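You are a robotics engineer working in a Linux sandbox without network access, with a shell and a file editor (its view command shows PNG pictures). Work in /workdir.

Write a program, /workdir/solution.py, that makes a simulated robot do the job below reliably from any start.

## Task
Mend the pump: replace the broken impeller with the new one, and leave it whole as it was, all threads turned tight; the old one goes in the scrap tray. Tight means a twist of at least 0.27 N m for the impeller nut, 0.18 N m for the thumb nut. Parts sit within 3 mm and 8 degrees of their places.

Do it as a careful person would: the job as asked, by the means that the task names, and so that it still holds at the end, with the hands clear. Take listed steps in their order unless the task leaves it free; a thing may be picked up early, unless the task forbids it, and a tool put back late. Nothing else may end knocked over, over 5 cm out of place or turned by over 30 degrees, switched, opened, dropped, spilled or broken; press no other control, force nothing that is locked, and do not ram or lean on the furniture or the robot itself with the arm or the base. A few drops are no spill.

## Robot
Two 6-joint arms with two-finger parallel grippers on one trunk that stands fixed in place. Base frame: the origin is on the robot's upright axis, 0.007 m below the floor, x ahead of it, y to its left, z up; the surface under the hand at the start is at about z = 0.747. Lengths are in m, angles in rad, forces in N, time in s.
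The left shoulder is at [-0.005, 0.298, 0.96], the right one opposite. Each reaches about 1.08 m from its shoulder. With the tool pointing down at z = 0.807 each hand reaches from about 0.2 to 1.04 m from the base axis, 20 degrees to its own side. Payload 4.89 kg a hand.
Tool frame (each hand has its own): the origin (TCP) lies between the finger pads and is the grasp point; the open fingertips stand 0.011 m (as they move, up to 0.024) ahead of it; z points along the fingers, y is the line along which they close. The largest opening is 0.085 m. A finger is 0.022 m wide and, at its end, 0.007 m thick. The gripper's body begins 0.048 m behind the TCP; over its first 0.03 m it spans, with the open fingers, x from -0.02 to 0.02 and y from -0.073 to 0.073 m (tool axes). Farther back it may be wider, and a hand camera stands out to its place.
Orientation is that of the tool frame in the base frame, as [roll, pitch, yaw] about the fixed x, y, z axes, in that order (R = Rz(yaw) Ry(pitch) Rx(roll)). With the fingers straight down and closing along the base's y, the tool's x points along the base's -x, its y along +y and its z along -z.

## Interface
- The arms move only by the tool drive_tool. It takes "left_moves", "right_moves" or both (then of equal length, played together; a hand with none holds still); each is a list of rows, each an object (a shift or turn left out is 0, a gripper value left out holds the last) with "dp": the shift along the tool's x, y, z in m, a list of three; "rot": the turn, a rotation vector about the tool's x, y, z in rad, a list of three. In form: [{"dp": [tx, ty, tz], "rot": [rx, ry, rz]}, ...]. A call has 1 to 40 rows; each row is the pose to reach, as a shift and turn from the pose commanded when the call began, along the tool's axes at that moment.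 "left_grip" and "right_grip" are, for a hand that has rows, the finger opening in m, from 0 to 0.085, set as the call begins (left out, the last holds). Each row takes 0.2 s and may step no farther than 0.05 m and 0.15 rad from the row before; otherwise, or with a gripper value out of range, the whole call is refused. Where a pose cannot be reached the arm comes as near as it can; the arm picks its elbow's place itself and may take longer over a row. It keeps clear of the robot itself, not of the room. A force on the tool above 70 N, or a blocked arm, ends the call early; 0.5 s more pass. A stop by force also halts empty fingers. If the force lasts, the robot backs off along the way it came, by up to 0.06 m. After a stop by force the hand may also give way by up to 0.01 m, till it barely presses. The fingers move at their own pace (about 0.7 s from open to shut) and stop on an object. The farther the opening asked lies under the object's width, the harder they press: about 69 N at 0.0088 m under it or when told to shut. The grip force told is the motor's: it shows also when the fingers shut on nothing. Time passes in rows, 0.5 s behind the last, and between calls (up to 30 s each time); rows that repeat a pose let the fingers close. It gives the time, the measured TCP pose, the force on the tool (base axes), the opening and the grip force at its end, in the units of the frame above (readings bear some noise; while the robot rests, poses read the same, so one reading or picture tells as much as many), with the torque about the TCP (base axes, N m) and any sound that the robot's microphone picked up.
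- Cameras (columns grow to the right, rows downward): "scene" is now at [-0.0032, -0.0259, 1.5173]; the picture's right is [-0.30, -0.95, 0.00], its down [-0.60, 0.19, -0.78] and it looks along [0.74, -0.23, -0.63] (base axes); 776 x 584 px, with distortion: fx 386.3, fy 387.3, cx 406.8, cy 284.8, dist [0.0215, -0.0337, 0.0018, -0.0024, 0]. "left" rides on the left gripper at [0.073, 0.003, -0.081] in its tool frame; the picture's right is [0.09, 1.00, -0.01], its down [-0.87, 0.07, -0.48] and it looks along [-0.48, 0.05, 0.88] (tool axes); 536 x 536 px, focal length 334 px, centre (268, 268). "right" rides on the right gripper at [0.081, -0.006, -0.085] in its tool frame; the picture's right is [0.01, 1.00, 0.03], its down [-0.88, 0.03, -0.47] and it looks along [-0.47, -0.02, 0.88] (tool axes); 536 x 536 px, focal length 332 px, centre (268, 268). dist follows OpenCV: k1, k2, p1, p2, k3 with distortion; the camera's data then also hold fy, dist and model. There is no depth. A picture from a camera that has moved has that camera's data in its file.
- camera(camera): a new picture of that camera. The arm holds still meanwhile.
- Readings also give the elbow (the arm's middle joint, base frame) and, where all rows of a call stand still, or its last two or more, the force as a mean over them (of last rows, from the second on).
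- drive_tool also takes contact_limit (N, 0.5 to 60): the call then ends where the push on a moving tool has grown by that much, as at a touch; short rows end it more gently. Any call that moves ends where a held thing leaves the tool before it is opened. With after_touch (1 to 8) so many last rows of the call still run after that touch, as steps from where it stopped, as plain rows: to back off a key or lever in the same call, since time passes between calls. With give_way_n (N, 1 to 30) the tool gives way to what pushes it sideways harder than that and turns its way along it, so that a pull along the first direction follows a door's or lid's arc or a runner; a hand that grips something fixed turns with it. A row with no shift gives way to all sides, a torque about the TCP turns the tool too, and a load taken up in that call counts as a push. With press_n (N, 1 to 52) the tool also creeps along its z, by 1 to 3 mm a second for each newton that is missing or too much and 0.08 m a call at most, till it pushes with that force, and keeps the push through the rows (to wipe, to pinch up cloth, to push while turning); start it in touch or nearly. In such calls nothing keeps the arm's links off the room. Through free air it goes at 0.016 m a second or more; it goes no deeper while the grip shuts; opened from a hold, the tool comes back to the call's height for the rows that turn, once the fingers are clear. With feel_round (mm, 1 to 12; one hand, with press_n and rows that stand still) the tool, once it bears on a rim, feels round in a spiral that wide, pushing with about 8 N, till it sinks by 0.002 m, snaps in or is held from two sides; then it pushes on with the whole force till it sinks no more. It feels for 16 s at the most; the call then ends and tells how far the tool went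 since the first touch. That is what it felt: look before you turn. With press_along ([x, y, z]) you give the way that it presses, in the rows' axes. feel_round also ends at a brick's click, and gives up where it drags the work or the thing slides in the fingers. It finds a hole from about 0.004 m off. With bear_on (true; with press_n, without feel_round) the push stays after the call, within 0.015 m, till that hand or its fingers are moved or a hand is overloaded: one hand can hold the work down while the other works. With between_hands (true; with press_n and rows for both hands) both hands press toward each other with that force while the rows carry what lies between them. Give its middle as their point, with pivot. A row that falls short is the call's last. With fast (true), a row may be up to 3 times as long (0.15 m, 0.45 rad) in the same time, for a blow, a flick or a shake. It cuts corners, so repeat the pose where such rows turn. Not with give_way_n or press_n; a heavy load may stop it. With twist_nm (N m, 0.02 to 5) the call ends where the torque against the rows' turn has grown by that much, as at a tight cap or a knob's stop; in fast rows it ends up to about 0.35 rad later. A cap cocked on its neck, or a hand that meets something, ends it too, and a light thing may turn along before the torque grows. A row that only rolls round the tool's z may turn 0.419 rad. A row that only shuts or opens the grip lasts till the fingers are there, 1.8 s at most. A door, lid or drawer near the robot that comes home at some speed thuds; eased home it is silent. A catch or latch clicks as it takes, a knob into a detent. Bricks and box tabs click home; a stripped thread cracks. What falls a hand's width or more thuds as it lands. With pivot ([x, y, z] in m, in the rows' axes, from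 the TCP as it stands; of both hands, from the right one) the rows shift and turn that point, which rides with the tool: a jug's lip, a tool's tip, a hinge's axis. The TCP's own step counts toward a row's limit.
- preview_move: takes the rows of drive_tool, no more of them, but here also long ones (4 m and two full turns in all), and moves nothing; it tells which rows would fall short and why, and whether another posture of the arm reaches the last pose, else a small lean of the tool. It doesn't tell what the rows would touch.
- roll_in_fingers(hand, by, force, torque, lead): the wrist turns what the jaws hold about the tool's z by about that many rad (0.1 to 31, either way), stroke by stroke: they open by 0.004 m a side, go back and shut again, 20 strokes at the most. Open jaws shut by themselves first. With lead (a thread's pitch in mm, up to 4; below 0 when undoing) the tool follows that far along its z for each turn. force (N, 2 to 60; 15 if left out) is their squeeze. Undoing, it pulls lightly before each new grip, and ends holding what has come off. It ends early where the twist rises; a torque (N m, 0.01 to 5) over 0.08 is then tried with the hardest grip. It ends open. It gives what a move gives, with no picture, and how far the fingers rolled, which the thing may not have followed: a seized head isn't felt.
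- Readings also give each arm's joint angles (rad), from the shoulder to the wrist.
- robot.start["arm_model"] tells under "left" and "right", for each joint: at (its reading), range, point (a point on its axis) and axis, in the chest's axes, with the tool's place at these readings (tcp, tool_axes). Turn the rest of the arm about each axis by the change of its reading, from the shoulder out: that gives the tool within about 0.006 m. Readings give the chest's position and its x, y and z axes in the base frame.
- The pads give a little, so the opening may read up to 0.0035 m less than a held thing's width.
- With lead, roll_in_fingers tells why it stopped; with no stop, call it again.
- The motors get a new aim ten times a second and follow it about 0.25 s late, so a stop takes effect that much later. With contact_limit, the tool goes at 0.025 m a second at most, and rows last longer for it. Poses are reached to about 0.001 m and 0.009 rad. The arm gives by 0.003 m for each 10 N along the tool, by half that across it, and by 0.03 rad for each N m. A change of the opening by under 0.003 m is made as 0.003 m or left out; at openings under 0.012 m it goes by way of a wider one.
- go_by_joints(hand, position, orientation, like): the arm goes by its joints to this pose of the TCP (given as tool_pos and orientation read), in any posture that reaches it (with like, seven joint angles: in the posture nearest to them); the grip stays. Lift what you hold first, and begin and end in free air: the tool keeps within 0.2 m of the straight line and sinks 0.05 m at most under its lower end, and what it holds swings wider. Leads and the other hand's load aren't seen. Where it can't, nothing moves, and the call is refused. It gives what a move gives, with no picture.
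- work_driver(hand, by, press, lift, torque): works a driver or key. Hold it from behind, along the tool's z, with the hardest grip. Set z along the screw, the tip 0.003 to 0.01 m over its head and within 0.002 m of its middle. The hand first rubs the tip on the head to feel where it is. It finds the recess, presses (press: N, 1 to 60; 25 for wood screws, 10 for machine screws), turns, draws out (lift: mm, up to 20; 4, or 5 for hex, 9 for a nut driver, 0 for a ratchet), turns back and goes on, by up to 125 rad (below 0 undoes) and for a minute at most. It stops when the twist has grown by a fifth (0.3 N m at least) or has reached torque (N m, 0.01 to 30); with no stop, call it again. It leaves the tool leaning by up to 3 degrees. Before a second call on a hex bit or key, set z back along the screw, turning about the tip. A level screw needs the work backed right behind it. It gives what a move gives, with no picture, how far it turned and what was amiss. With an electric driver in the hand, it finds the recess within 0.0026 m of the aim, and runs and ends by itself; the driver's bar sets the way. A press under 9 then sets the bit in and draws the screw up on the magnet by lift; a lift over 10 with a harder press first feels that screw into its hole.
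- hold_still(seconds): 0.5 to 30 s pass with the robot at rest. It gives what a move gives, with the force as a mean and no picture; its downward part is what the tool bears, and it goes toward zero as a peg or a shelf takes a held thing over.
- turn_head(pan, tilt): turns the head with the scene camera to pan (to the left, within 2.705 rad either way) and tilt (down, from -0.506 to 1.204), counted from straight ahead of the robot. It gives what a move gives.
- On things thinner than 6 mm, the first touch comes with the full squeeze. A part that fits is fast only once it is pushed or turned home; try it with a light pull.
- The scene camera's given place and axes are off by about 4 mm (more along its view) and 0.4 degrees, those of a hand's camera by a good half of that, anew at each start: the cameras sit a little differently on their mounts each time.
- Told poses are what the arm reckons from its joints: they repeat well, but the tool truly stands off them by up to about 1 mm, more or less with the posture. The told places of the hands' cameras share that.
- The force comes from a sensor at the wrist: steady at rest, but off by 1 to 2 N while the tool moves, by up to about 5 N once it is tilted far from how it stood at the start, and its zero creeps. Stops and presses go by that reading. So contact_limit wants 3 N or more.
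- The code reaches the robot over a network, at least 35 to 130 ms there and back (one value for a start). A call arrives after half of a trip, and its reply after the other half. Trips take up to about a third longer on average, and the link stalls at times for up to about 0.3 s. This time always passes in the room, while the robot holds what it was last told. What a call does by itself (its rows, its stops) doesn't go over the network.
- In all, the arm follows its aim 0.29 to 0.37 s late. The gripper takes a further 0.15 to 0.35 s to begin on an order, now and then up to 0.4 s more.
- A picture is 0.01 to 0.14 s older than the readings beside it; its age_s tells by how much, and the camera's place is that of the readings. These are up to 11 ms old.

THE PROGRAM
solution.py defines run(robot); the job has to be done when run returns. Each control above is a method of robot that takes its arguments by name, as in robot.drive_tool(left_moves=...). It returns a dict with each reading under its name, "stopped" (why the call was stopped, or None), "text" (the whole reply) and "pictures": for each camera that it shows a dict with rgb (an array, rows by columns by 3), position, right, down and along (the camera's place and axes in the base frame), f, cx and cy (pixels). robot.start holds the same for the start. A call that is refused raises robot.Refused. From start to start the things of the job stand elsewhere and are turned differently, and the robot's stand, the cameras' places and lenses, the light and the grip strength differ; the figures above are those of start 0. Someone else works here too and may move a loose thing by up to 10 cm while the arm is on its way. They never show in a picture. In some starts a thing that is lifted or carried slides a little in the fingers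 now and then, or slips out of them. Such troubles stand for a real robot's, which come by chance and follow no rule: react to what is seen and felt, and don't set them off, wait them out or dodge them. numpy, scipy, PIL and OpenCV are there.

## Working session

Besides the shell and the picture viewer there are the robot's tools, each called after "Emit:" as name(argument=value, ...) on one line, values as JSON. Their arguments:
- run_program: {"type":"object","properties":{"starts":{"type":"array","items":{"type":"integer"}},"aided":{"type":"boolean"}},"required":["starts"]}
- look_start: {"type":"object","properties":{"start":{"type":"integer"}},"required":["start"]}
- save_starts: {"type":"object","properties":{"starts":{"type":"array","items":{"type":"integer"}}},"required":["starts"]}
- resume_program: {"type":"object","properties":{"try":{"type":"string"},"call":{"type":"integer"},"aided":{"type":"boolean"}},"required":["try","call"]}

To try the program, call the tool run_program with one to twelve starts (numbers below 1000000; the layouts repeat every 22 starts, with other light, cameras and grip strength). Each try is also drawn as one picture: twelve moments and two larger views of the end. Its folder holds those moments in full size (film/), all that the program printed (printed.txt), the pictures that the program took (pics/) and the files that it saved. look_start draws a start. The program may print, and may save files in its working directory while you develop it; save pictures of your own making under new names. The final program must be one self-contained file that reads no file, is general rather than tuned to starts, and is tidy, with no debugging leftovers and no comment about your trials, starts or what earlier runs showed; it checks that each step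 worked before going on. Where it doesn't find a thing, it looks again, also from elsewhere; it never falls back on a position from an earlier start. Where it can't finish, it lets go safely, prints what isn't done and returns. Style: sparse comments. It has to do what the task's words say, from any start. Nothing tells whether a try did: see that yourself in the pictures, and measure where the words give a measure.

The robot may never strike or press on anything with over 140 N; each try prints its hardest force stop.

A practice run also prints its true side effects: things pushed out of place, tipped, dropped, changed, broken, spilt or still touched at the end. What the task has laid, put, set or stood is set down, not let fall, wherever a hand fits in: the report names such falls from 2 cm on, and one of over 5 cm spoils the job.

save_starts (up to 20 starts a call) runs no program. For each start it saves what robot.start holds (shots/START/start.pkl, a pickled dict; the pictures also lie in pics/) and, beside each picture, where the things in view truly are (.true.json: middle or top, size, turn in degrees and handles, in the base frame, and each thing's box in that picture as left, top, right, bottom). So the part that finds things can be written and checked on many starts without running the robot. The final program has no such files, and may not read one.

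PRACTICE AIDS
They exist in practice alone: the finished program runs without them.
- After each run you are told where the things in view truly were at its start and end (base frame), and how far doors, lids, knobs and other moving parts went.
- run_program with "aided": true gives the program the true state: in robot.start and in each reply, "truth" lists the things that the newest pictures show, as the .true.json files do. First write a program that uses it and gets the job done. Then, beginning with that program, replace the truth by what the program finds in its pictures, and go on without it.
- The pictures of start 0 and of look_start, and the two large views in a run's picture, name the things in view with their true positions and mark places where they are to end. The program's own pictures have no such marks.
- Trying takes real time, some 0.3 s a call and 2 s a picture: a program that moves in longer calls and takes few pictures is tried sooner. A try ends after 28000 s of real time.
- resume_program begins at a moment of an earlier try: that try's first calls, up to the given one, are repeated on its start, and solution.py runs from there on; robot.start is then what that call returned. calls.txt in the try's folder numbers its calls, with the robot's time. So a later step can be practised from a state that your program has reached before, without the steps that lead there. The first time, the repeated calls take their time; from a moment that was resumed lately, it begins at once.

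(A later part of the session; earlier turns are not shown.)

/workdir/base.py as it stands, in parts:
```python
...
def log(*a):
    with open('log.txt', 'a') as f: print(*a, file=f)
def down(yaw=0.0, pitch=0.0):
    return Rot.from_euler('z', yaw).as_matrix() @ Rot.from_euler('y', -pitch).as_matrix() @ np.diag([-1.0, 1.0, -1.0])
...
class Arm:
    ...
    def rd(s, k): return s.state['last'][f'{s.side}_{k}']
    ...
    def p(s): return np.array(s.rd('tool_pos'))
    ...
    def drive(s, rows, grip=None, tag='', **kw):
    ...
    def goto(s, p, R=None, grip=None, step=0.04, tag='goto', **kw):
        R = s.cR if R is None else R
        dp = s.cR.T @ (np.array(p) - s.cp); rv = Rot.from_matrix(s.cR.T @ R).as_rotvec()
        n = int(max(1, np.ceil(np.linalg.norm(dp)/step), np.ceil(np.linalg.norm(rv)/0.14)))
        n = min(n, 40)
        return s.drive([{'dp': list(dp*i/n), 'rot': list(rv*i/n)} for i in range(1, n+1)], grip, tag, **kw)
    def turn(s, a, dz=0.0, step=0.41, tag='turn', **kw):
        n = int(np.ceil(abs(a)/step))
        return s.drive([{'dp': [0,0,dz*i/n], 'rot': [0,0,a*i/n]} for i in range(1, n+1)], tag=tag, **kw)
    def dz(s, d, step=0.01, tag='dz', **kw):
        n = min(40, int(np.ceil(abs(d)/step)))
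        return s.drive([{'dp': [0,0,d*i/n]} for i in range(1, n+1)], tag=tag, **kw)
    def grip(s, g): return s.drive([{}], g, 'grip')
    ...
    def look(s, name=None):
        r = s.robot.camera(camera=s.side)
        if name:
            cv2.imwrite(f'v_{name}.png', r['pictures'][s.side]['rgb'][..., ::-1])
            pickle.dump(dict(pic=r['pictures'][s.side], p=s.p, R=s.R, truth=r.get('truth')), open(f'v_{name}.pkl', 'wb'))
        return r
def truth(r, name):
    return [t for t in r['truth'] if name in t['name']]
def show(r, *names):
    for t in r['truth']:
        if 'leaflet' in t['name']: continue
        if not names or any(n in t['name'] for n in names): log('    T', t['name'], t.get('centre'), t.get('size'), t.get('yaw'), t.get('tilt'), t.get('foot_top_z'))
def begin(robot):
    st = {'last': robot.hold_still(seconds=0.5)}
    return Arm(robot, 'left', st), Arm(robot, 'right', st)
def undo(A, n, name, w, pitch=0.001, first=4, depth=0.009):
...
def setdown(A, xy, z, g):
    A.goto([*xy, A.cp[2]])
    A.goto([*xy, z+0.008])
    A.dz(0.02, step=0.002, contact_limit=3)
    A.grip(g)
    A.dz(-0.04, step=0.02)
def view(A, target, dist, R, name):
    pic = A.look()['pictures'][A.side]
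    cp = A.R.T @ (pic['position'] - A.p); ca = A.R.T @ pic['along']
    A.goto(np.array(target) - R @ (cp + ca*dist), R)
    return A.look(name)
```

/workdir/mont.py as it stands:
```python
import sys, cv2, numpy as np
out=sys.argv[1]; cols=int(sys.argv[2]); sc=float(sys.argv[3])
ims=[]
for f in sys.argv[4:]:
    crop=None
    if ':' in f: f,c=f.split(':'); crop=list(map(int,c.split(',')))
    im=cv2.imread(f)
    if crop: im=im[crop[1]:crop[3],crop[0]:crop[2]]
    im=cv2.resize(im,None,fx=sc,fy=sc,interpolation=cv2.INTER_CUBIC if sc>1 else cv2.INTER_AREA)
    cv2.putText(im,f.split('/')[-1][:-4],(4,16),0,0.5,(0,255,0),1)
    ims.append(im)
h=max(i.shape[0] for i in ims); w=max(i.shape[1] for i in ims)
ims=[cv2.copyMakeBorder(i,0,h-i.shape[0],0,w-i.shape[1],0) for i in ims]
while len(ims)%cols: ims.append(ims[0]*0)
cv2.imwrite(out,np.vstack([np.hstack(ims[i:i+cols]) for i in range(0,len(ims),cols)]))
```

View /workdir/tmp/a.png

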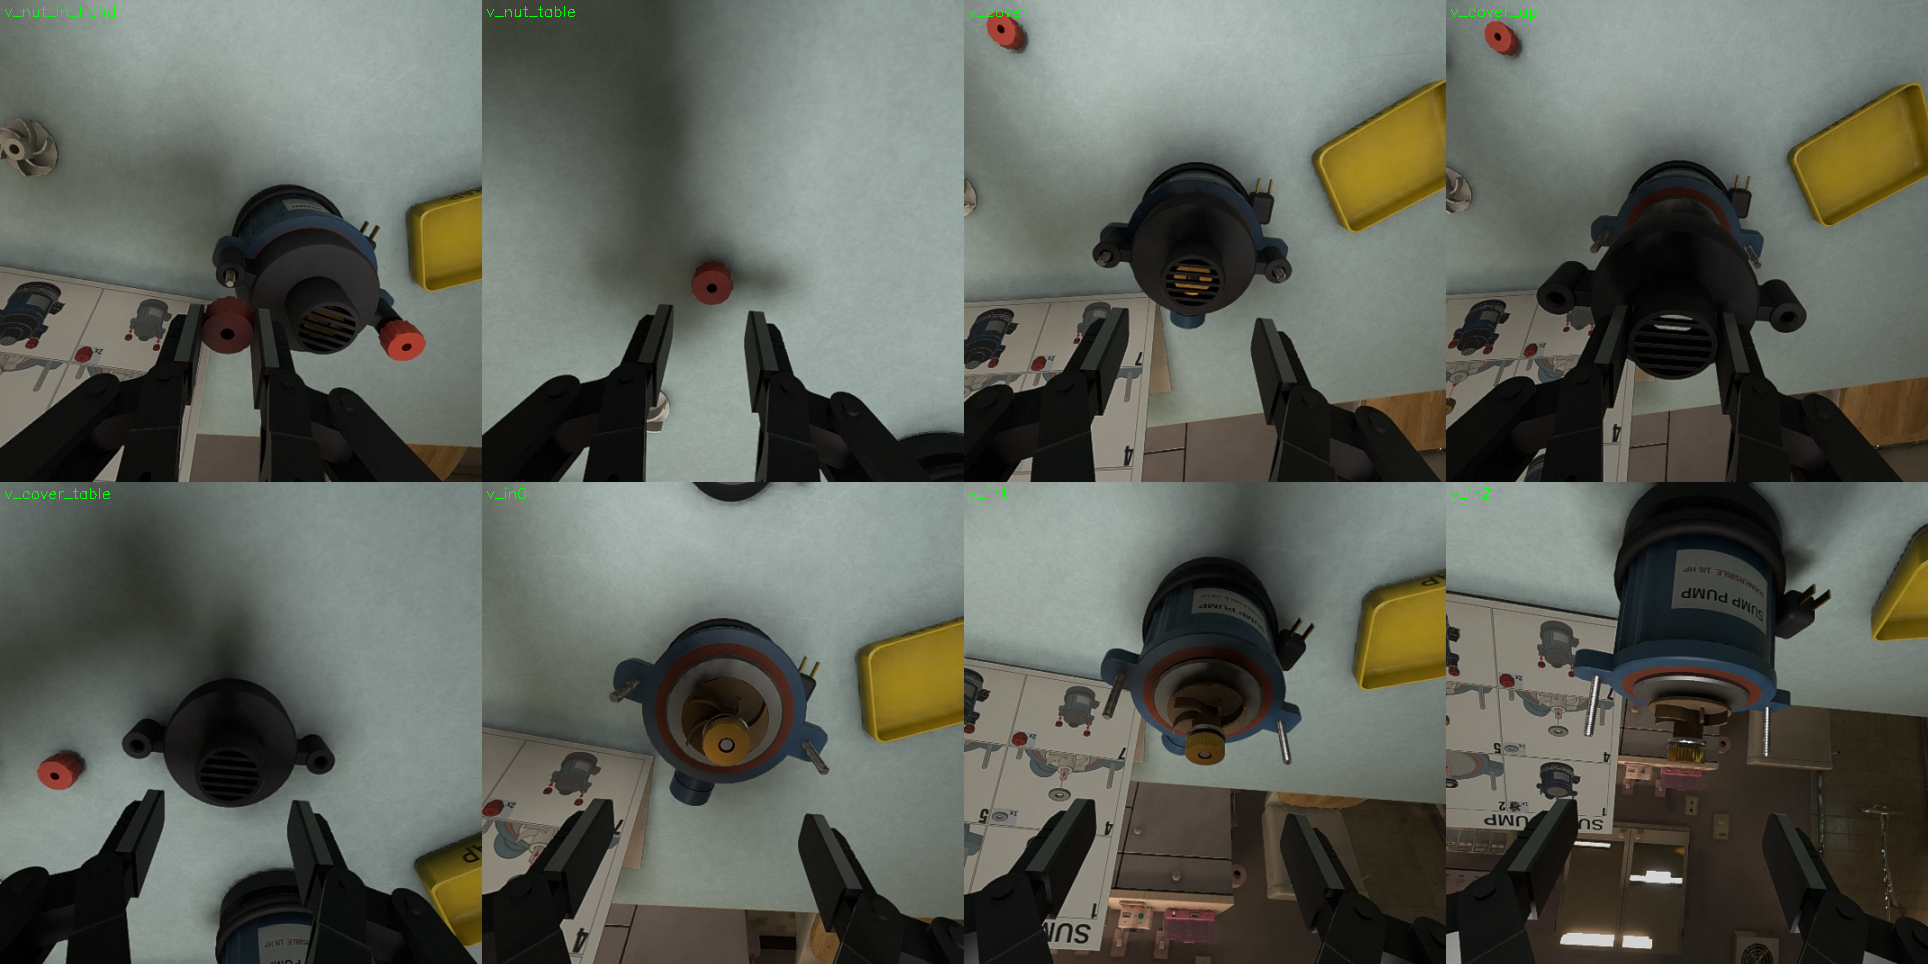

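```bash
cd /workdir; tail -2 runs/007_start1/calls.txt; cat > e5.py <<'EOF'
def run(robot):
    L, A = begin(robot)
    c = [0.82, -0.077]
    undo(A, {'centre': [0.82, -0.077, 0.887], 'foot_top_z': [0.881, 0.893]}, ['impeller nut', 'broken', 'washer', 'spare'], 0.025, pitch=0.00125, first=2, depth=0.009)
    A.turn(0.2 - A.q6)
    A.look('brass_in_hand')
    setdown(A, [0.54, -0.30], 0.734+0.012+0.015, 0.036)
    show(A.look('brass_table'), 'impeller nut')
    A.goto([0.54, -0.3, 0.95], down())
    A.goto([*c, 0.94])
    A.look('washer')
    A.goto([*c, 0.878+0.024-0.002], step=0.005)
    A.grip(0.02)
    A.dz(-0.035, step=0.003)
    show(A.look('washer_in_hand'), 'washer')
    setdown(A, [0.54, -0.22], 0.734+0.024, 0.036)
    show(A.look('washer_table'), 'washer')
    A.goto([0.54, -0.22, 0.95], down(), grip=0.03)
    A.goto([*c, 0.94])
    A.look('old')
    A.goto([*c, 0.878+0.024-0.008], step=0.005, contact_limit=5)
    A.grip(0.012)
    A.dz(-0.003, step=0.001)
    A.dz(-0.05, step=0.003)
    show(A.look('old_in_hand'), 'broken', 'seal')
    setdown(A, [0.54, -0.0], 0.734+0.022+0.016, 0.03)
    show(A.look('old_table'), 'broken')
    A.goto([0.54, -0.0, 0.95], down(), grip=0.085)
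    c3 = [0.82, -0.077, 0.87]
    show(view(A, c3, 0.15, down(), 'in0'))
    view(A, c3, 0.16, down(0, 1.0), 'in2')
    A.goto([0.78, -0.077, 0.97], down())
EOF
cat base.py e5.py > solution.py
```

```text
113 207.8 s camera
114 210.1 s drive_tool
```

Emit:
resume_program(try="007_start1", call=114, aided=true)

```text
start 1: the program ran to its end; ended at 358 s after 90 calls; force stops 0; side effects: none; picture: runs/008_start1/film.png
truly, at the start (base frame, m): spare sump pump middle [0.83, -0.08, 0.813], turned -105.0 degrees; new impeller middle [0.751, -0.353, 0.745], turned 6.0 degrees; intake cover middle [0.82, -0.077, 0.873], turned -105.0 degrees; impeller nut middle [0.82, -0.077, 0.887], turned -105.0 degrees; thumb nut middle [0.837, -0.017, 0.882], turned 135.0 degrees; thumb nut middle [0.804, -0.137, 0.882], turned -105.0 degrees; scrap top [0.795, 0.139, 0.738], turned -68.0 degrees; scrap tray middle [0.795, 0.139, 0.748], turned -68.0 degrees; sump pump leaflet middle [0.99, -0.362, 0.864], turned -96.0 degrees
truly, at the end (base frame, m): spare sump pump middle [0.83, -0.08, 0.813], turned -105.0 degrees; shaft seal middle [0.82, -0.077, 0.853], turned -105.0 degrees; new impeller middle [0.751, -0.353, 0.745], turned 6.0 degrees; impeller washer middle [0.541, -0.219, 0.736], turned -105.0 degrees; intake cover middle [0.62, -0.09, 0.761], turned -105.0 degrees; impeller nut middle [0.541, -0.3, 0.74], turned -117.0 degrees; thumb nut middle [0.62, -0.22, 0.743], turned 180.0 degrees; thumb nut middle [0.621, -0.3, 0.743], turned -152.0 degrees; broken impeller middle [0.539, 0.0, 0.745], turned -106.0 degrees; scrap top [0.795, 0.139, 0.738], turned -68.0 degrees; scrap tray middle [0.795, 0.139, 0.748], turned -68.0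 degrees; sump pump leaflet middle [0.99, -0.362, 0.864], turned -96.0 degrees
```

```bash
cd /workdir; D=$(ls -d runs/* | tail -1); cat $D/log.txt | grep -v 'goto' | grep -v 'gap=0.03' | cut -c1-170 | awk '!/^    T/ || !seen[$0]++'; python3 mont.py tmp/a.png 5 1.25 $(for n in brass_in_hand brass_table washer washer_in_hand washer_table old old_in_hand old_table in0 in2; do echo $D/v_$n.png:110,130,410,430; done); tail -1 $D/calls.txt
```

```text
[grip] 165 t=219.2 r p=[0.8203,-0.0769,0.908] e=[3 1 0] z=[ 4 -4] yaw=-2.634 q6=2.897 F=[-0.8,-2.5,0.7] T=[-0.07,-0.06,0.0] gap=0.0252 gf=26.2
[turn] 176 t=223.0 r p=[0.8205,-0.0769,0.9094] e=[5 1 2] z=[ 2 -4] yaw=-3.123 q6=-2.897 F=[-1.1,-2.3,0.0] T=[-0.14,-0.01,-0.01] gap=0.0252 gf=25.7
[grip] 183 t=229.3 r p=[0.8205,-0.0768,0.9097] e=[5 2 5] z=[ 2 -3] yaw=-2.638 q6=2.901 F=[0.6,-2.2,-0.4] T=[-0.1,-0.03,-0.03] gap=0.0236 gf=20.9
[turn] 194 t=233.0 r p=[0.8207,-0.0771,0.9106] e=[ 7 -1  3] z=[2 1] yaw=-3.117 q6=-2.902 F=[2.0,-1.5,-0.5] T=[-0.07,-0.07,-0.02] gap=0.0236 gf=19.9
[grip] 202 t=239.5 r p=[0.8205,-0.077,0.9108] e=[5 0 5] z=[ 1 -1] yaw=-2.638 q6=2.901 F=[0.9,-1.7,-1.0] T=[-0.1,-0.08,-0.02] gap=0.0248 gf=24.0
[turn] 212 t=243.2 r p=[0.8206,-0.077,0.9119] e=[6 0 4] z=[ 5 -3] yaw=-3.114 q6=-2.906 F=[2.6,-1.1,0.1] T=[-0.14,0.0,-0.02] gap=0.0248 gf=23.4
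[dz] 215 t=244.1 r p=[0.8206,-0.077,0.912] e=[  6   0 -15] z=[ 5 -1] yaw=-3.112 q6=-2.908 F=[3.2,-0.6,-3.5] T=[-0.15,-0.07,-0.01] gap=0.0248 gf=23.6
    T spare sump pump [0.83, -0.08, 0.813] [0.153, 0.142, 0.159] -105.0 0 [0.734, 0.893]
    T impeller washer [0.82, -0.077, 0.88] [0.026, 0.026, 0.003] -105.0 0 [0.878, 0.881]
    T impeller nut [0.82, -0.077, 0.891] [0.025, 0.025, 0.012] 175.0 0 [0.885, 0.897]
    T broken impeller [0.82, -0.077, 0.867] [0.056, 0.053, 0.022] -105.0 0 [0.856, 0.878]
[dz] 218 t=245.1 r p=[0.8206,-0.077,0.912] e=[6 0 5] z=[7 1] yaw=-3.112 q6=-2.908 F=[2.8,-1.3,0.9] T=[-0.1,-0.03,0.0] gap=0.0248 gf=23.5
[grip] 227 t=252.3 r p=[0.8202,-0.0771,0.9117] e=[ 2 -1  2] z=[0 0] yaw=-2.638 q6=2.901 F=[-0.8,-2.5,-0.4] T=[-0.1,-0.08,-0.01] gap=0.0244 gf=21.9
[turn] 236 t=256.0 r p=[0.8202,-0.0769,0.9131] e=[2 1 5] z=[-1 -2] yaw=-3.118 q6=-2.904 F=[-0.4,0.0,0.4] T=[-0.2,-0.02,-0.03] gap=0.0244 gf=22.1
[dz] 239 t=256.9 r p=[0.8203,-0.0769,0.9131] e=[  3   1 -15] z=[-3 -2] yaw=-3.118 q6=-2.902 F=[0.0,-1.7,-3.4] T=[-0.14,-0.04,0.0] gap=0.0244 gf=21.7
    T impeller nut [0.82, -0.077, 0.892] [0.025, 0.025, 0.012] 148.0 0 [0.886, 0.898]
[dz] 242 t=257.9 r p=[0.8203,-0.0769,0.9131] e=[3 1 5] z=[-3 -2] yaw=-3.118 q6=-2.902 F=[-0.4,-2.0,-0.1] T=[-0.15,0.01,-0.03] gap=0.0244 gf=21.7
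[grip] 249 t=264.4 r p=[0.82,-0.077,0.9132] e=[0 0 6] z=[3 0] yaw=-2.638 q6=2.901 F=[0.5,-1.4,0.3] T=[-0.17,-0.08,-0.01] gap=0.024 gf=20.2
[turn] 261 t=268.1 r p=[0.8205,-0.0767,0.9142] e=[5 3 4] z=[ 2 -6] yaw=-3.114 q6=-2.904 F=[2.8,-0.8,-0.2] T=[-0.23,-0.08,-0.03] gap=0.0232 gf=17.6
[dz] 263 t=269.0 r p=[0.8205,-0.0767,0.9142] e=[  5   3 -16] z=[ 2 -6] yaw=-3.112 q6=-2.906 F=[4.2,1.4,-4.0] T=[-0.2,-0.06,-0.02] gap=0.0232 gf=18.1
    T impeller nut [0.82, -0.077, 0.893] [0.025, 0.025, 0.012] 115.0 0 [0.887, 0.899]
[dz] 266 t=270.0 r p=[0.8205,-0.0767,0.9142] e=[5 3 4] z=[ 2 -7] yaw=-3.112 q6=-2.906 F=[2.6,-0.9,-0.1] T=[-0.23,-0.09,0.0] gap=0.0232 gf=17.5
[grip] 273 t=276.3 r p=[0.82,-0.0773,0.9143] e=[ 0 -3  5] z=[-3 -1] yaw=-2.636 q6=2.899 F=[1.3,-1.3,0.1] T=[-0.18,-0.04,-0.01] gap=0.0248 gf=24.4
[turn] 282 t=280.1 r p=[0.82,-0.0769,0.9152] e=[0 1 3] z=[-2  2] yaw=-3.118 q6=-2.904 F=[-0.7,0.2,-0.2] T=[-0.1,-0.11,-0.02] gap=0.0248 gf=24.0
[dz] 284 t=281.0 r p=[0.82,-0.0769,0.9152] e=[  0   1 -17] z=[-2  4] yaw=-3.118 q6=-2.904 F=[-1.0,-2.1,-4.0] T=[0.0,-0.12,0.02] gap=0.0248 gf=24.5
    T impeller nut [0.82, -0.077, 0.894] [0.025, 0.025, 0.012] 87.0 0 [0.888, 0.9]
[dz] 286 t=282.0 r p=[0.82,-0.0769,0.9152] e=[0 1 3] z=[-2  4] yaw=-3.118 q6=-2.904 F=[-0.8,-2.3,-0.4] T=[-0.05,-0.02,0.02] gap=0.0248 gf=23.3
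[grip] 294 t=288.3 r p=[0.8204,-0.0769,0.9156] e=[4 1 7] z=[-1  1] yaw=-2.633 q6=2.894 F=[-0.4,0.1,-0.3] T=[-0.14,-0.12,-0.01] gap=0.0244 gf=22.2
[turn] 302 t=292.0 r p=[0.8205,-0.0764,0.9166] e=[5 6 5] z=[ 2 -2] yaw=-3.118 q6=-2.902 F=[-0.1,0.1,-0.1] T=[-0.08,-0.04,-0.01] gap=0.0244 gf=21.8
[dz] 304 t=292.9 r p=[0.8203,-0.0766,0.9183] e=[3 4 2] z=[2 0] yaw=-3.118 q6=-2.902 F=[-0.7,0.4,0.0] T=[-0.06,-0.11,-0.02] gap=0.0244 gf=21.4
    T impeller nut [0.82, -0.077, 0.897] [0.025, 0.025, 0.012] 60.0 0 [0.891, 0.903]
[dz] 307 t=294.9 r p=[0.8206,-0.0766,0.9486] e=[6 4 5] z=[2 0] yaw=-3.118 q6=-2.902 F=[-0.4,0.8,-1.4] T=[-0.09,-0.07,-0.01] gap=0.0244 gf=22.0
    T impeller nut [0.82, -0.076, 0.927] [0.025, 0.025, 0.012] 60.0 0 [0.921, 0.934]
[turn] 310 t=297.3 r p=[0.8199,-0.0764,0.9485] e=[-1  6  4] z=[-2 -4] yaw=0.065 q6=0.199 F=[-0.3,1.3,-0.4] T=[-0.17,-0.05,0.0] gap=0.0244 gf=21.3
[dz] 318 t=303.5 r p=[0.5408,-0.3004,0.7612] e=[ 8 -4  0] z=[ 0 -4] yaw=0.067 q6=-0.094 F=[-0.2,0.7,0.2] T=[-0.08,-0.05,0.0] gap=0.0244 gf=21.8
      > stopped in row 7 (right hand): the force on the tool changed by as much as was asked
    T impeller nut [0.541, -0.3, 0.74] [0.025, 0.025, 0.012] -117.0 0 [0.734, 0.746]
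[grip] 330 t=314.6 r p=[0.8202,-0.0762,0.9003] e=[2 8 3] z=[0 2] yaw=0.008 q6=0.257 F=[0.3,1.6,0.2] T=[-0.23,0.03,0.01] gap=0.0248 gf=21.4
[dz] 335 t=317.7 r p=[0.8201,-0.0763,0.9352] e=[1 7 2] z=[0 2] yaw=0.008 q6=0.257 F=[-0.5,0.8,-0.6] T=[-0.12,-0.07,0.0] gap=0.0248 gf=21.5
    T impeller washer [0.82, -0.076, 0.915] [0.026, 0.026, 0.003] -106.0 0 [0.913, 0.916]
[dz] 346 t=323.6 r p=[0.5403,-0.2202,0.758] e=[ 3 -2  0] z=[2 2] yaw=0.008 q6=0.126 F=[-0.6,1.4,1.1] T=[-0.16,-0.13,0.01] gap=0.0248 gf=21.4
      > stopped in row 6 (right hand): the force on the tool changed by as much as was asked
    T impeller washer [0.541, -0.219, 0.736] [0.026, 0.026, 0.003] -105.0 0 [0.734, 0.737]
[grip] 357 t=335.1 r p=[0.8202,-0.0765,0.8943] e=[2 5 3] z=[2 2] yaw=0.008 q6=0.257 F=[-0.3,0.9,0.8] T=[-0.11,-0.06,0.01] gap=0.0192 gf=26.9
[dz] 359 t=336.4 r p=[0.8201,-0.0764,0.8974] e=[1 6 4] z=[2 2] yaw=0.008 q6=0.257 F=[-0.8,0.7,0.4] T=[-0.08,-0.11,-0.01] gap=0.0192 gf=27.1
[dz] 365 t=340.5 r p=[0.8202,-0.0763,0.9473] e=[2 7 3] z=[2 2] yaw=0.008 q6=0.257 F=[-0.4,0.6,-0.6] T=[-0.09,-0.06,-0.02] gap=0.0192 gf=26.8
    T shaft seal [0.82, -0.077, 0.853] [0.022, 0.022, 0.006] -105.0 0 [0.85, 0.856]
    T broken impeller [0.82, -0.076, 0.921] [0.056, 0.053, 0.022] -106.0 0 [0.909, 0.932]
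[dz] 374 t=346.5 r p=[0.5395,-0.0003,0.7717] e=[-5 -3  0] z=[2 2] yaw=0.008 q6=0.501 F=[-0.4,0.9,0.3] T=[-0.1,-0.04,0.0] gap=0.0192 gf=26.9
      > stopped in row 7 (right hand): the force on the tool changed by as much as was asked
    T broken impeller [0.539, 0.0, 0.745] [0.056, 0.053, 0.022] -106.0 0 [0.734, 0.756]
    T new impeller [0.751, -0.353, 0.745] [0.056, 0.053, 0.022] 6.0 0 [0.734, 0.756]
    T intake cover [0.62, -0.09, 0.761] [0.144, 0.092, 0.053] -105.0 0 [0.734, 0.787]
    T thumb nut [0.62, -0.22, 0.743] [0.026, 0.026, 0.018] 180.0 0 [0.734, 0.752]
    T thumb nut [0.621, -0.3, 0.743] [0.026, 0.026, 0.018] -152.0 0 [0.734, 0.752]
    T scrap None [0.133, 0.099] -68.0 None None
    T scrap tray [0.795, 0.139, 0.748] [0.14, 0.105, 0.028] -68.0 0 [0.734, 0.762]
204 358.1 s drive_tool
```

View /workdir/tmp/a.png

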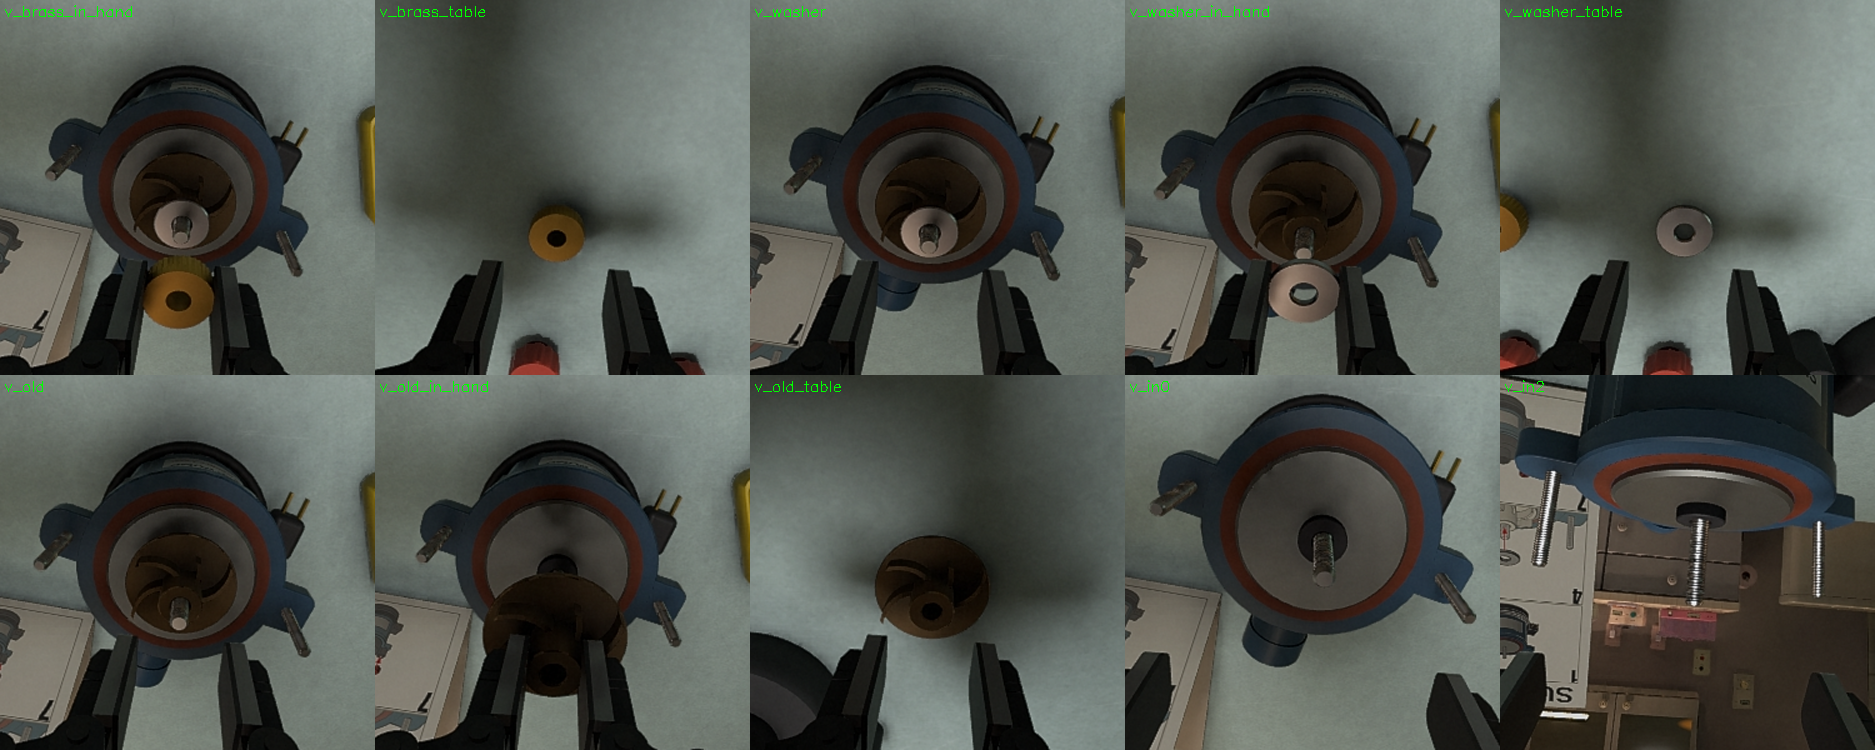

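```bash
cd /workdir; cat > e6.py <<'EOF'
def pick(A, xy, z, w, yaw=0.0):
    A.goto([*xy, A.cp[2]], down(yaw), grip=w+0.012)
    A.goto([*xy, z+0.02])
    A.goto([*xy, z], step=0.004, contact_limit=4)
    A.grip(w-0.007)
    A.dz(-0.03)
def probe(A, c, z0, z1, offs, name):
    for o in offs:
        A.goto([c[0]+o[0]/1000, c[1]+o[1]/1000, z0])
        A.goto([c[0]+o[0]/1000, c[1]+o[1]/1000, z1], step=0.002, contact_limit=4, tag=f'probe {o}')
        show(A.look(), name)
        if o != offs[-1]: A.goto([c[0]+o[0]/1000, c[1]+o[1]/1000, z0], step=0.005)
def run(robot):
    L, A = begin(robot)
    c = [0.8204, -0.0771]
    pick(A, [0.751, -0.353], 0.756+0.016, 0.019)
    A.goto([0.751, -0.353, 0.96])
    A.goto([*c, 0.96])
    probe(A, c, 0.936, 0.891, [(2.5,0),(1.5,0),(0,1.5),(0,0)], 'new')
    A.grip(0.032); A.dz(-0.05)
    show(A.look('new_on'), 'new')
    pick(A, [0.5407, -0.2195], 0.7583, 0.025)
    A.goto([0.5407, -0.2195, 0.95])
    A.goto([*c, 0.95])
    probe(A, c, 0.922, 0.899, [(2,0),(0,1.2),(0,0)], 'washer')
    A.grip(0.036); A.dz(-0.05)
    show(A.look('washer_on'), 'washer')
    pick(A, [0.5408, -0.3002], 0.761, 0.025)
    A.goto([0.5408, -0.3002, 0.95])
    A.goto([*c, 0.95])
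    A.turn(-2.9 - A.q6)
    probe(A, c, 0.925, 0.905, [(2.5,0),(1.5,0),(0,1),(0,0)], 'impeller nut')
    for i in range(12):
        r = A.turn(5.8, 0.00125*5.8/6.283, twist_nm=0.15, **({'press_n': 4} if i < 2 else {}))
        show(A.look(), 'impeller nut', 'spare', 'new')
        if r['stopped']: break
        if i == 0:
            A.dz(-0.003); A.dz(0.002)
        A.grip(0.033)
        A.turn(-5.8)
        A.grip(0.018)
    A.grip(0.0)
    for k in range(14):
        A.drive([{'rot':[0,0,0.02]},{'rot':[0,0,0.02]},{'rot':[0,0,0.02]}], tag='tight')
        show(A.look(), 'impeller nut', 'spare', 'new')
        if A.rd('ft_torque')[2] > 0.42: break
    A.grip(0.033)
    A.dz(-0.04)
    show(A.look('nut_on'), 'impeller nut', 'spare', 'new')
EOF
cat base.py e6.py > solution.py
```

```text
(no output)
```

Emit:
resume_program(try="008_start1", call=204, aided=true)

```text
start 1: the program ran to its end; ended at 586 s after 151 calls; force stops 0; side effects: none; picture: runs/009_start1/film.png
truly, at the start (base frame, m): spare sump pump middle [0.83, -0.08, 0.813], turned -105.0 degrees; new impeller middle [0.751, -0.353, 0.745], turned 6.0 degrees; intake cover middle [0.82, -0.077, 0.873], turned -105.0 degrees; impeller nut middle [0.82, -0.077, 0.887], turned -105.0 degrees; thumb nut middle [0.837, -0.017, 0.882], turned 135.0 degrees; thumb nut middle [0.804, -0.137, 0.882], turned -105.0 degrees; scrap top [0.795, 0.139, 0.738], turned -68.0 degrees; scrap tray middle [0.795, 0.139, 0.748], turned -68.0 degrees; sump pump leaflet middle [0.99, -0.362, 0.864], turned -96.0 degrees
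truly, at the end (base frame, m): spare sump pump middle [0.831, -0.079, 0.813], turned -106.0 degrees; new impeller middle [0.822, -0.076, 0.867], turned 4.0 degrees; impeller washer middle [0.541, -0.224, 0.736], turned -111.0 degrees; intake cover middle [0.62, -0.09, 0.761], turned -105.0 degrees; impeller nut middle [0.822, -0.077, 0.884], turned 136.0 degrees; thumb nut middle [0.62, -0.22, 0.743], turned 180.0 degrees; thumb nut middle [0.621, -0.3, 0.743], turned -152.0 degrees; broken impeller middle [0.539, 0.0, 0.745], turned -106.0 degrees; scrap top [0.795, 0.139, 0.738], turned -68.0 degrees; scrap tray middle [0.795, 0.139, 0.748], turned -68.0 degrees; sump pump leaflet middle [0.99, -0.362, 0.864], turned -96.0 degrees
```

```bash
cd /workdir; D=$(ls -d runs/* | tail -1); cat $D/log.txt | grep -v 'goto' | grep -v 'gap=0.03' | grep -v '^\[grip' | grep -v 'force on the tool changed' | cut -c1-170 | sed -E 's/\] [0-9]+ t=[0-9.]+ r / /; s/ z=\[[^]]*\] yaw=[-0-9.]+//' | awk '!/^    T/ || !seen[$0]++'; tail -1 $D/calls.txt
```

```text
[dz p=[0.7521,-0.3532,0.8028] e=[11 -2  8] q6=-0.101 F=[-0.7,0.5,-0.5] T=[-0.05,-0.11,-0.02] gap=0.02 gf=34.7
[probe (2.5,0) p=[0.8227,-0.0766,0.9297] e=[-2  5  0] q6=0.258 F=[-0.5,0.2,0.2] T=[-0.06,0.01,0.01] gap=0.02 gf=35.0
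    T new impeller [0.821, -0.077, 0.902] [0.056, 0.053, 0.022] 6.0 0 [0.891, 0.913]
[probe (1.5,0) p=[0.8225,-0.0763,0.8951] e=[6 8 0] q6=0.258 F=[-1.0,1.2,0.4] T=[-0.15,-0.15,0.01] gap=0.02 gf=34.6
    T new impeller [0.821, -0.076, 0.868] [0.056, 0.053, 0.022] 6.0 0 [0.856, 0.879]
[probe (0,1.5) p=[0.8216,-0.076,0.9297] e=[12 -4  0] q6=0.26 F=[-0.2,0.4,0.2] T=[-0.19,-0.09,-0.01] gap=0.02 gf=35.0
    T new impeller [0.82, -0.076, 0.902] [0.056, 0.053, 0.022] 6.0 0 [0.891, 0.913]
[probe (0,0) p=[0.8215,-0.077,0.895] e=[11  1  0] q6=0.258 F=[-1.0,0.9,1.3] T=[-0.11,-0.1,0.01] gap=0.02 gf=35.2
    T new impeller [0.82, -0.077, 0.868] [0.056, 0.053, 0.022] 6.0 0 [0.856, 0.879]
      > stopped in row 1 (right hand): the held thing left the tool
[dz p=[0.5414,-0.2195,0.7909] e=[ 7  0 -6] q6=0.131 F=[-0.2,0.3,-0.8] T=[-0.04,-0.04,-0.02] gap=0.018 gf=0.1
[probe (2,0) p=[0.8233,-0.0758,0.903] e=[ 9 13  0] q6=0.258 F=[-0.6,0.4,0.7] T=[-0.05,-0.09,0.0] gap=0.018 gf=0.0
[probe (0,1.2) p=[0.8209,-0.0749,0.9028] e=[ 5 10  0] q6=0.262 F=[-0.8,1.7,0.6] T=[-0.24,-0.09,0.0] gap=0.018 gf=0.1
[probe (0,0) p=[0.8208,-0.0761,0.9026] e=[ 4 10  0] q6=0.26 F=[-0.8,0.3,1.4] T=[-0.05,-0.06,0.0] gap=0.018 gf=0.3
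[dz p=[0.5416,-0.2999,0.7904] e=[ 8  3 -6] q6=-0.033 F=[-0.7,0.5,-1.8] T=[-0.06,-0.11,-0.02] gap=0.0236 gf=26.1
[turn p=[0.8206,-0.0758,0.9504] e=[ 2 13  4] q6=-2.899 F=[-0.3,1.0,-0.6] T=[-0.13,-0.05,0.0] gap=0.0236 gf=25.7
[probe (2.5,0) p=[0.824,-0.0758,0.919] e=[11 13  0] q6=-2.897 F=[-1.1,0.8,1.0] T=[-0.1,-0.13,0.01] gap=0.0232 gf=25.0
    T impeller nut [0.826, -0.076, 0.898] [0.025, 0.025, 0.012] 67.0 2 [0.892, 0.905]
[probe (1.5,0) p=[0.8227,-0.0757,0.9191] e=[ 8 14  0] q6=-2.896 F=[0.1,0.7,0.9] T=[-0.1,0.03,0.0] gap=0.0232 gf=24.7
    T impeller nut [0.824, -0.076, 0.898] [0.025, 0.025, 0.012] 67.0 2 [0.892, 0.905]
[probe (0,1) p=[0.8208,-0.0746,0.9189] e=[ 4 15  0] q6=-2.894 F=[-0.4,1.0,1.1] T=[-0.15,-0.03,0.0] gap=0.0232 gf=24.5
    T impeller nut [0.822, -0.074, 0.898] [0.025, 0.025, 0.012] 67.0 2 [0.892, 0.905]
[probe (0,0) p=[0.8201,-0.0763,0.9182] e=[-3  8  0] q6=-2.896 F=[-0.8,0.1,0.7] T=[-0.07,-0.06,0.0] gap=0.0232 gf=25.2
    T impeller nut [0.822, -0.076, 0.898] [0.025, 0.025, 0.012] 67.0 2 [0.891, 0.904]
[turn p=[0.8202,-0.0775,0.9148] e=[-2 -4  0] q6=2.906 F=[-5.5,-4.6,5.0] T=[-0.03,0.04,0.0] gap=0.0232 gf=24.4
    T spare sump pump [0.831, -0.08, 0.813] [0.153, 0.142, 0.159] -106.0 0 [0.734, 0.893]
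    T new impeller [0.822, -0.077, 0.868] [0.056, 0.053, 0.022] 6.0 0 [0.856, 0.879]
    T impeller nut [0.822, -0.077, 0.894] [0.025, 0.025, 0.012] 95.0 0 [0.888, 0.9]
[dz p=[0.8203,-0.0774,0.9149] e=[ -1  -3 -29] q6=2.908 F=[-4.5,-3.5,-0.9] T=[-0.12,-0.04,-0.02] gap=0.0232 gf=25.0
[dz p=[0.8204,-0.0773,0.9149] e=[ 0 -2 -9] q6=2.909 F=[-5.4,-4.2,2.9] T=[-0.1,-0.02,-0.03] gap=0.0232 gf=24.5
[turn p=[0.8215,-0.077,0.9129] e=[11  1  0] q6=2.896 F=[1.5,-2.2,3.2] T=[-0.05,-0.08,0.0] gap=0.0248 gf=27.0
    T spare sump pump [0.831, -0.079, 0.813] [0.153, 0.142, 0.159] -106.0 0 [0.734, 0.893]
    T new impeller [0.822, -0.077, 0.867] [0.056, 0.053, 0.022] 6.0 0 [0.856, 0.879]
    T impeller nut [0.822, -0.077, 0.893] [0.025, 0.025, 0.012] 124.0 0 [0.887, 0.899]
[turn p=[0.8215,-0.0771,0.9096] e=[ 11   0 -21] q6=2.902 F=[-0.6,-2.3,0.5] T=[-0.16,-0.03,0.0] gap=0.0244 gf=25.8
    T impeller nut [0.822, -0.077, 0.892] [0.025, 0.025, 0.012] 151.0 0 [0.886, 0.898]
[turn p=[0.8215,-0.0768,0.9084] e=[ 11   3 -22] q6=2.902 F=[-0.8,-2.5,-0.5] T=[-0.08,-0.16,0.02] gap=0.024 gf=25.6
    T new impeller [0.822, -0.076, 0.868] [0.056, 0.053, 0.022] 6.0 0 [0.856, 0.879]
    T impeller nut [0.822, -0.077, 0.891] [0.025, 0.025, 0.012] -179.0 0 [0.885, 0.897]
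[turn p=[0.8216,-0.0768,0.9076] e=[ 12   3 -18] q6=2.904 F=[2.9,-2.0,1.7] T=[-0.11,0.06,0.01] gap=0.0248 gf=26.3
    T impeller nut [0.822, -0.077, 0.89] [0.025, 0.025, 0.012] -152.0 0 [0.884, 0.896]
[turn p=[0.8212,-0.0769,0.9062] e=[  8   2 -21] q6=2.904 F=[-0.7,-1.3,1.6] T=[-0.23,-0.02,0.01] gap=0.0236 gf=21.0
    T impeller nut [0.822, -0.077, 0.889] [0.025, 0.025, 0.012] -126.0 0 [0.883, 0.895]
[turn p=[0.8211,-0.0768,0.9047] e=[  7   3 -24] q6=2.902 F=[-1.4,-1.6,-0.2] T=[-0.16,-0.19,0.0] gap=0.0248 gf=26.2
    T impeller nut [0.822, -0.077, 0.887] [0.025, 0.025, 0.012] -98.0 0 [0.881, 0.893]
[turn p=[0.8215,-0.0769,0.9039] e=[ 11   2 -21] q6=2.901 F=[-0.5,-2.6,1.9] T=[-0.03,0.06,0.02] gap=0.0244 gf=26.6
    T impeller nut [0.822, -0.077, 0.886] [0.025, 0.025, 0.012] -71.0 0 [0.88, 0.892]
[turn p=[0.8212,-0.0766,0.9022] e=[  8   5 -26] q6=2.904 F=[-1.0,-1.5,0.0] T=[-0.18,-0.06,0.01] gap=0.0236 gf=21.4
    T impeller nut [0.822, -0.077, 0.885] [0.025, 0.025, 0.012] -41.0 0 [0.879, 0.891]
[turn p=[0.8211,-0.0765,0.9017] e=[7 6 0] q6=0.368 F=[-1.7,0.2,-0.5] T=[-0.12,-0.05,-0.01] gap=0.0232 gf=20.4
      > stopped in row 11 (right hand): the torque grew by the amount asked
    T new impeller [0.821, -0.076, 0.867] [0.056, 0.053, 0.022] 6.0 0 [0.856, 0.879]
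    T impeller nut [0.822, -0.077, 0.885] [0.025, 0.025, 0.012] 152.0 0 [0.878, 0.891]
[tight p=[0.8212,-0.0766,0.9017] e=[8 5 0] q6=0.379 F=[-4.2,0.3,0.1] T=[-0.11,-0.08,0.02] gap=0.0232 gf=42.7
    T new impeller [0.822, -0.076, 0.867] [0.056, 0.053, 0.022] 6.0 0 [0.856, 0.879]
    T impeller nut [0.822, -0.077, 0.885] [0.025, 0.025, 0.012] 151.0 0 [0.878, 0.891]
[tight p=[0.8212,-0.0765,0.9017] e=[8 6 0] q6=0.4 F=[-4.2,0.0,0.0] T=[-0.08,-0.06,0.02] gap=0.0232 gf=43.1
    T impeller nut [0.822, -0.077, 0.885] [0.025, 0.025, 0.012] 150.0 0 [0.878, 0.891]
[tight p=[0.8212,-0.0765,0.9017] e=[8 6 0] q6=0.421 F=[-4.2,0.3,0.2] T=[-0.14,-0.04,0.02] gap=0.0232 gf=42.9
    T impeller nut [0.822, -0.077, 0.885] [0.025, 0.025, 0.012] 149.0 0 [0.878, 0.891]
[tight p=[0.8212,-0.0765,0.9017] e=[8 6 0] q6=0.438 F=[-0.6,1.2,-0.2] T=[-0.15,-0.05,0.03] gap=0.0232 gf=43.3
    T new impeller [0.822, -0.076, 0.867] [0.056, 0.053, 0.022] 6.0 0 [0.856, 0.878]
    T impeller nut [0.822, -0.077, 0.885] [0.025, 0.025, 0.012] 148.0 0 [0.878, 0.891]
[tight p=[0.8212,-0.0765,0.9017] e=[8 6 0] q6=0.463 F=[-0.4,0.7,-0.2] T=[-0.08,-0.02,0.04] gap=0.0232 gf=43.3
    T new impeller [0.822, -0.076, 0.867] [0.056, 0.053, 0.022] 5.0 0 [0.856, 0.878]
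    T impeller nut [0.822, -0.077, 0.885] [0.025, 0.025, 0.012] 146.0 0 [0.878, 0.891]
[tight p=[0.8212,-0.0765,0.9017] e=[8 6 0] q6=0.478 F=[-3.7,0.0,-0.1] T=[-0.04,-0.02,0.05] gap=0.0232 gf=42.6
    T new impeller [0.822, -0.076, 0.867] [0.056, 0.053, 0.022] 5.0 0 [0.856, 0.879]
    T impeller nut [0.822, -0.077, 0.885] [0.025, 0.025, 0.012] 145.0 0 [0.878, 0.891]
[tight p=[0.8212,-0.0765,0.9017] e=[8 6 0] q6=0.499 F=[-0.3,0.4,-0.6] T=[-0.06,-0.02,0.06] gap=0.0232 gf=43.4
    T impeller nut [0.822, -0.077, 0.885] [0.025, 0.025, 0.012] 144.0 0 [0.878, 0.891]
[tight p=[0.8212,-0.0765,0.9017] e=[8 6 0] q6=0.518 F=[-0.1,0.7,-0.6] T=[-0.09,-0.01,0.07] gap=0.0232 gf=43.0
    T impeller nut [0.822, -0.077, 0.885] [0.025, 0.025, 0.012] 143.0 0 [0.878, 0.891]
[tight p=[0.8212,-0.0765,0.9017] e=[8 6 0] q6=0.539 F=[0.1,0.5,-1.1] T=[-0.05,-0.01,0.06] gap=0.0232 gf=42.7
    T impeller nut [0.822, -0.077, 0.884] [0.025, 0.025, 0.012] 142.0 0 [0.878, 0.891]
[tight p=[0.8212,-0.0765,0.9017] e=[8 6 0] q6=0.559 F=[-0.2,0.7,-1.2] T=[-0.1,-0.05,0.1] gap=0.0232 gf=42.7
    T impeller nut [0.822, -0.077, 0.884] [0.025, 0.025, 0.012] 141.0 0 [0.878, 0.891]
[tight p=[0.8213,-0.0764,0.9017] e=[9 7 0] q6=0.578 F=[-0.4,0.7,-0.8] T=[-0.08,-0.05,0.1] gap=0.0232 gf=43.5
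    T new impeller [0.822, -0.076, 0.867] [0.056, 0.053, 0.022] 4.0 0 [0.856, 0.878]
    T impeller nut [0.822, -0.077, 0.884] [0.025, 0.025, 0.012] 140.0 0 [0.878, 0.891]
[tight p=[0.8213,-0.0764,0.9017] e=[9 7 0] q6=0.597 F=[-0.8,0.6,-1.0] T=[-0.08,-0.12,0.12] gap=0.0232 gf=43.4
    T impeller nut [0.822, -0.077, 0.884] [0.025, 0.025, 0.012] 139.0 0 [0.878, 0.891]
[tight p=[0.8213,-0.0764,0.9017] e=[9 7 0] q6=0.621 F=[-0.5,0.4,-0.5] T=[-0.06,-0.08,0.17] gap=0.0232 gf=43.2
    T impeller nut [0.822, -0.077, 0.884] [0.025, 0.025, 0.012] 137.0 0 [0.878, 0.891]
[tight p=[0.8213,-0.0764,0.9017] e=[9 7 0] q6=0.635 F=[-0.3,0.4,-0.5] T=[-0.02,-0.02,0.11] gap=0.0232 gf=42.8
    T impeller nut [0.822, -0.077, 0.884] [0.025, 0.025, 0.012] 136.0 0 [0.878, 0.891]
355 585.6 s camera
```

```bash
cd /workdir; D=runs/009_start1; grep -B9 -A4 'held thing' $D/log.txt | cut -c1-170
```

```text
      > stopped in row 23 (right hand): the force on the tool changed by as much as was asked
    T new impeller [0.82, -0.077, 0.868] [0.056, 0.053, 0.022] 6.0 0 [0.856, 0.879]
[grip] 274 t=397.8 r p=[0.8215,-0.077,0.8951] e=[11  1  1] z=[2 0] yaw=0.004 q6=0.258 F=[-0.8,1.1,0.4] T=[-0.15,-0.12,0.01] gap=0.032 gf=0.1
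[dz] 276 t=399.5 r p=[0.8208,-0.0769,0.9449] e=[ 4  2 -1] z=[2 0] yaw=0.004 q6=0.258 F=[-0.1,0.7,-0.3] T=[-0.09,-0.02,-0.01] gap=0.032 gf=0.1
    T new impeller [0.82, -0.077, 0.868] [0.056, 0.053, 0.022] 6.0 0 [0.856, 0.879]
[goto] 278 t=401.9 r p=[0.541,-0.2202,0.9448] e=[ 3 -7 -2] z=[5 2] yaw=0.004 q6=0.129 F=[-0.4,-0.2,0.1] T=[0.02,-0.05,0.0] gap=0.0368 gf=0.0
[goto] 279 t=403.7 r p=[0.5413,-0.2197,0.7777] e=[ 6 -2 -6] z=[0 0] yaw=0.004 q6=0.131 F=[0.0,0.3,0.1] T=[-0.05,-0.02,0.0] gap=0.0368 gf=0.1
[goto] 281 t=405.6 r p=[0.5417,-0.2196,0.7586] e=[10 -1  3] z=[2 0] yaw=0.004 q6=0.131 F=[-0.4,0.7,0.1] T=[-0.09,-0.08,0.01] gap=0.0368 gf=0.0
[grip] 283 t=407.2 r p=[0.5419,-0.2194,0.7615] e=[12  1  0] z=[0 0] yaw=0.004 q6=0.131 F=[-0.1,1.4,0.8] T=[-0.22,0.0,-0.01] gap=0.018 gf=0.3
      > stopped in row 1 (right hand): the held thing left the tool
[dz] 285 t=408.6 r p=[0.5414,-0.2195,0.7909] e=[ 7  0 -6] z=[2 0] yaw=0.004 q6=0.131 F=[-0.2,0.3,-0.8] T=[-0.04,-0.04,-0.02] gap=0.018 gf=0.1
[goto] 286 t=410.1 r p=[0.5417,-0.2196,0.9501] e=[10 -1  1] z=[2 0] yaw=0.004 q6=0.131 F=[-1.0,1.0,-0.5] T=[-0.14,-0.15,-0.01] gap=0.018 gf=0.0
[goto] 288 t=412.4 r p=[0.8205,-0.0755,0.9494] e=[ 1 16 -6] z=[-2 -2] yaw=0.004 q6=0.26 F=[-0.1,0.9,-0.2] T=[-0.11,-0.02,0.0] gap=0.018 gf=0.1
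[goto] 288 t=413.4 r p=[0.8234,-0.076,0.9218] e=[10 11 -2] z=[2 0] yaw=0.004 q6=0.258 F=[-0.5,0.9,-0.8] T=[-0.12,-0.08,0.0] gap=0.018 gf=0.1
```

```bash
cd /workdir; cat > e7.py <<'EOF'
def run(robot):
    L, A = begin(robot)
    A.goto([0.54, -0.22, 0.95], down(), grip=0.025)
    A.goto([0.50, -0.22, 0.765])
    A.dz(0.012, step=0.001, contact_limit=3, tag='touch')
    z0 = A.p[2]
    A.dz(-0.04)
    for clear, g in [(0.0012, 0.021), (0.0008, 0.021), (0.0005, 0.021), (0.0002, 0.021), (0.0012, 0.018), (0.0008, 0.018), (0.0005, 0.018), (0.0018, 0.018), (0.001, 0.0), (-0.0005, 0.021)]:
        w = truth(A.look(), 'washer')[0]
        xy = w['centre'][:2]
        log('TEST', clear, g, xy, w['yaw'])
        A.goto([*xy, z0+0.012], grip=0.034)
        A.goto([*xy, z0+clear], step=0.002, tag='at')
        A.grip(g)
        A.dz(-0.03, step=0.005)
        show(A.look(), 'washer')
        A.dz(0.022, tag='goto')
        A.dz(0.015, step=0.002, contact_limit=3, tag='goto')
        A.dz(-0.0005, tag='goto')
        A.drive([{}], 0.034, 'goto')
        A.dz(-0.04, tag='goto')
EOF
cat base.py e7.py > solution.py
```

```text
(no output)
```

Emit:
resume_program(try="008_start1", call=204, aided=true)

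```text
start 1: the program ran to its end; ended at 498 s after 115 calls; force stops 0; side effects: none; picture: runs/010_start1/film.png
truly, at the start (base frame, m): spare sump pump middle [0.83, -0.08, 0.813], turned -105.0 degrees; new impeller middle [0.751, -0.353, 0.745], turned 6.0 degrees; intake cover middle [0.82, -0.077, 0.873], turned -105.0 degrees; impeller nut middle [0.82, -0.077, 0.887], turned -105.0 degrees; thumb nut middle [0.837, -0.017, 0.882], turned 135.0 degrees; thumb nut middle [0.804, -0.137, 0.882], turned -105.0 degrees; scrap top [0.795, 0.139, 0.738], turned -68.0 degrees; scrap tray middle [0.795, 0.139, 0.748], turned -68.0 degrees; sump pump leaflet middle [0.99, -0.362, 0.864], turned -96.0 degrees
truly, at the end (base frame, m): spare sump pump middle [0.83, -0.08, 0.813], turned -105.0 degrees; shaft seal middle [0.82, -0.077, 0.853], turned -105.0 degrees; impeller washer middle [0.547, -0.198, 0.736], turned -112.0 degrees; intake cover middle [0.62, -0.09, 0.761], turned -105.0 degrees; impeller nut middle [0.541, -0.3, 0.74], turned -117.0 degrees; thumb nut middle [0.62, -0.22, 0.743], turned 180.0 degrees; thumb nut middle [0.621, -0.3, 0.743], turned -152.0 degrees; broken impeller middle [0.539, 0.0, 0.745], turned -106.0 degrees; scrap top [0.795, 0.139, 0.738], turned -68.0 degrees; scrap tray middle [0.795, 0.139, 0.748], turned -68.0 degrees
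```

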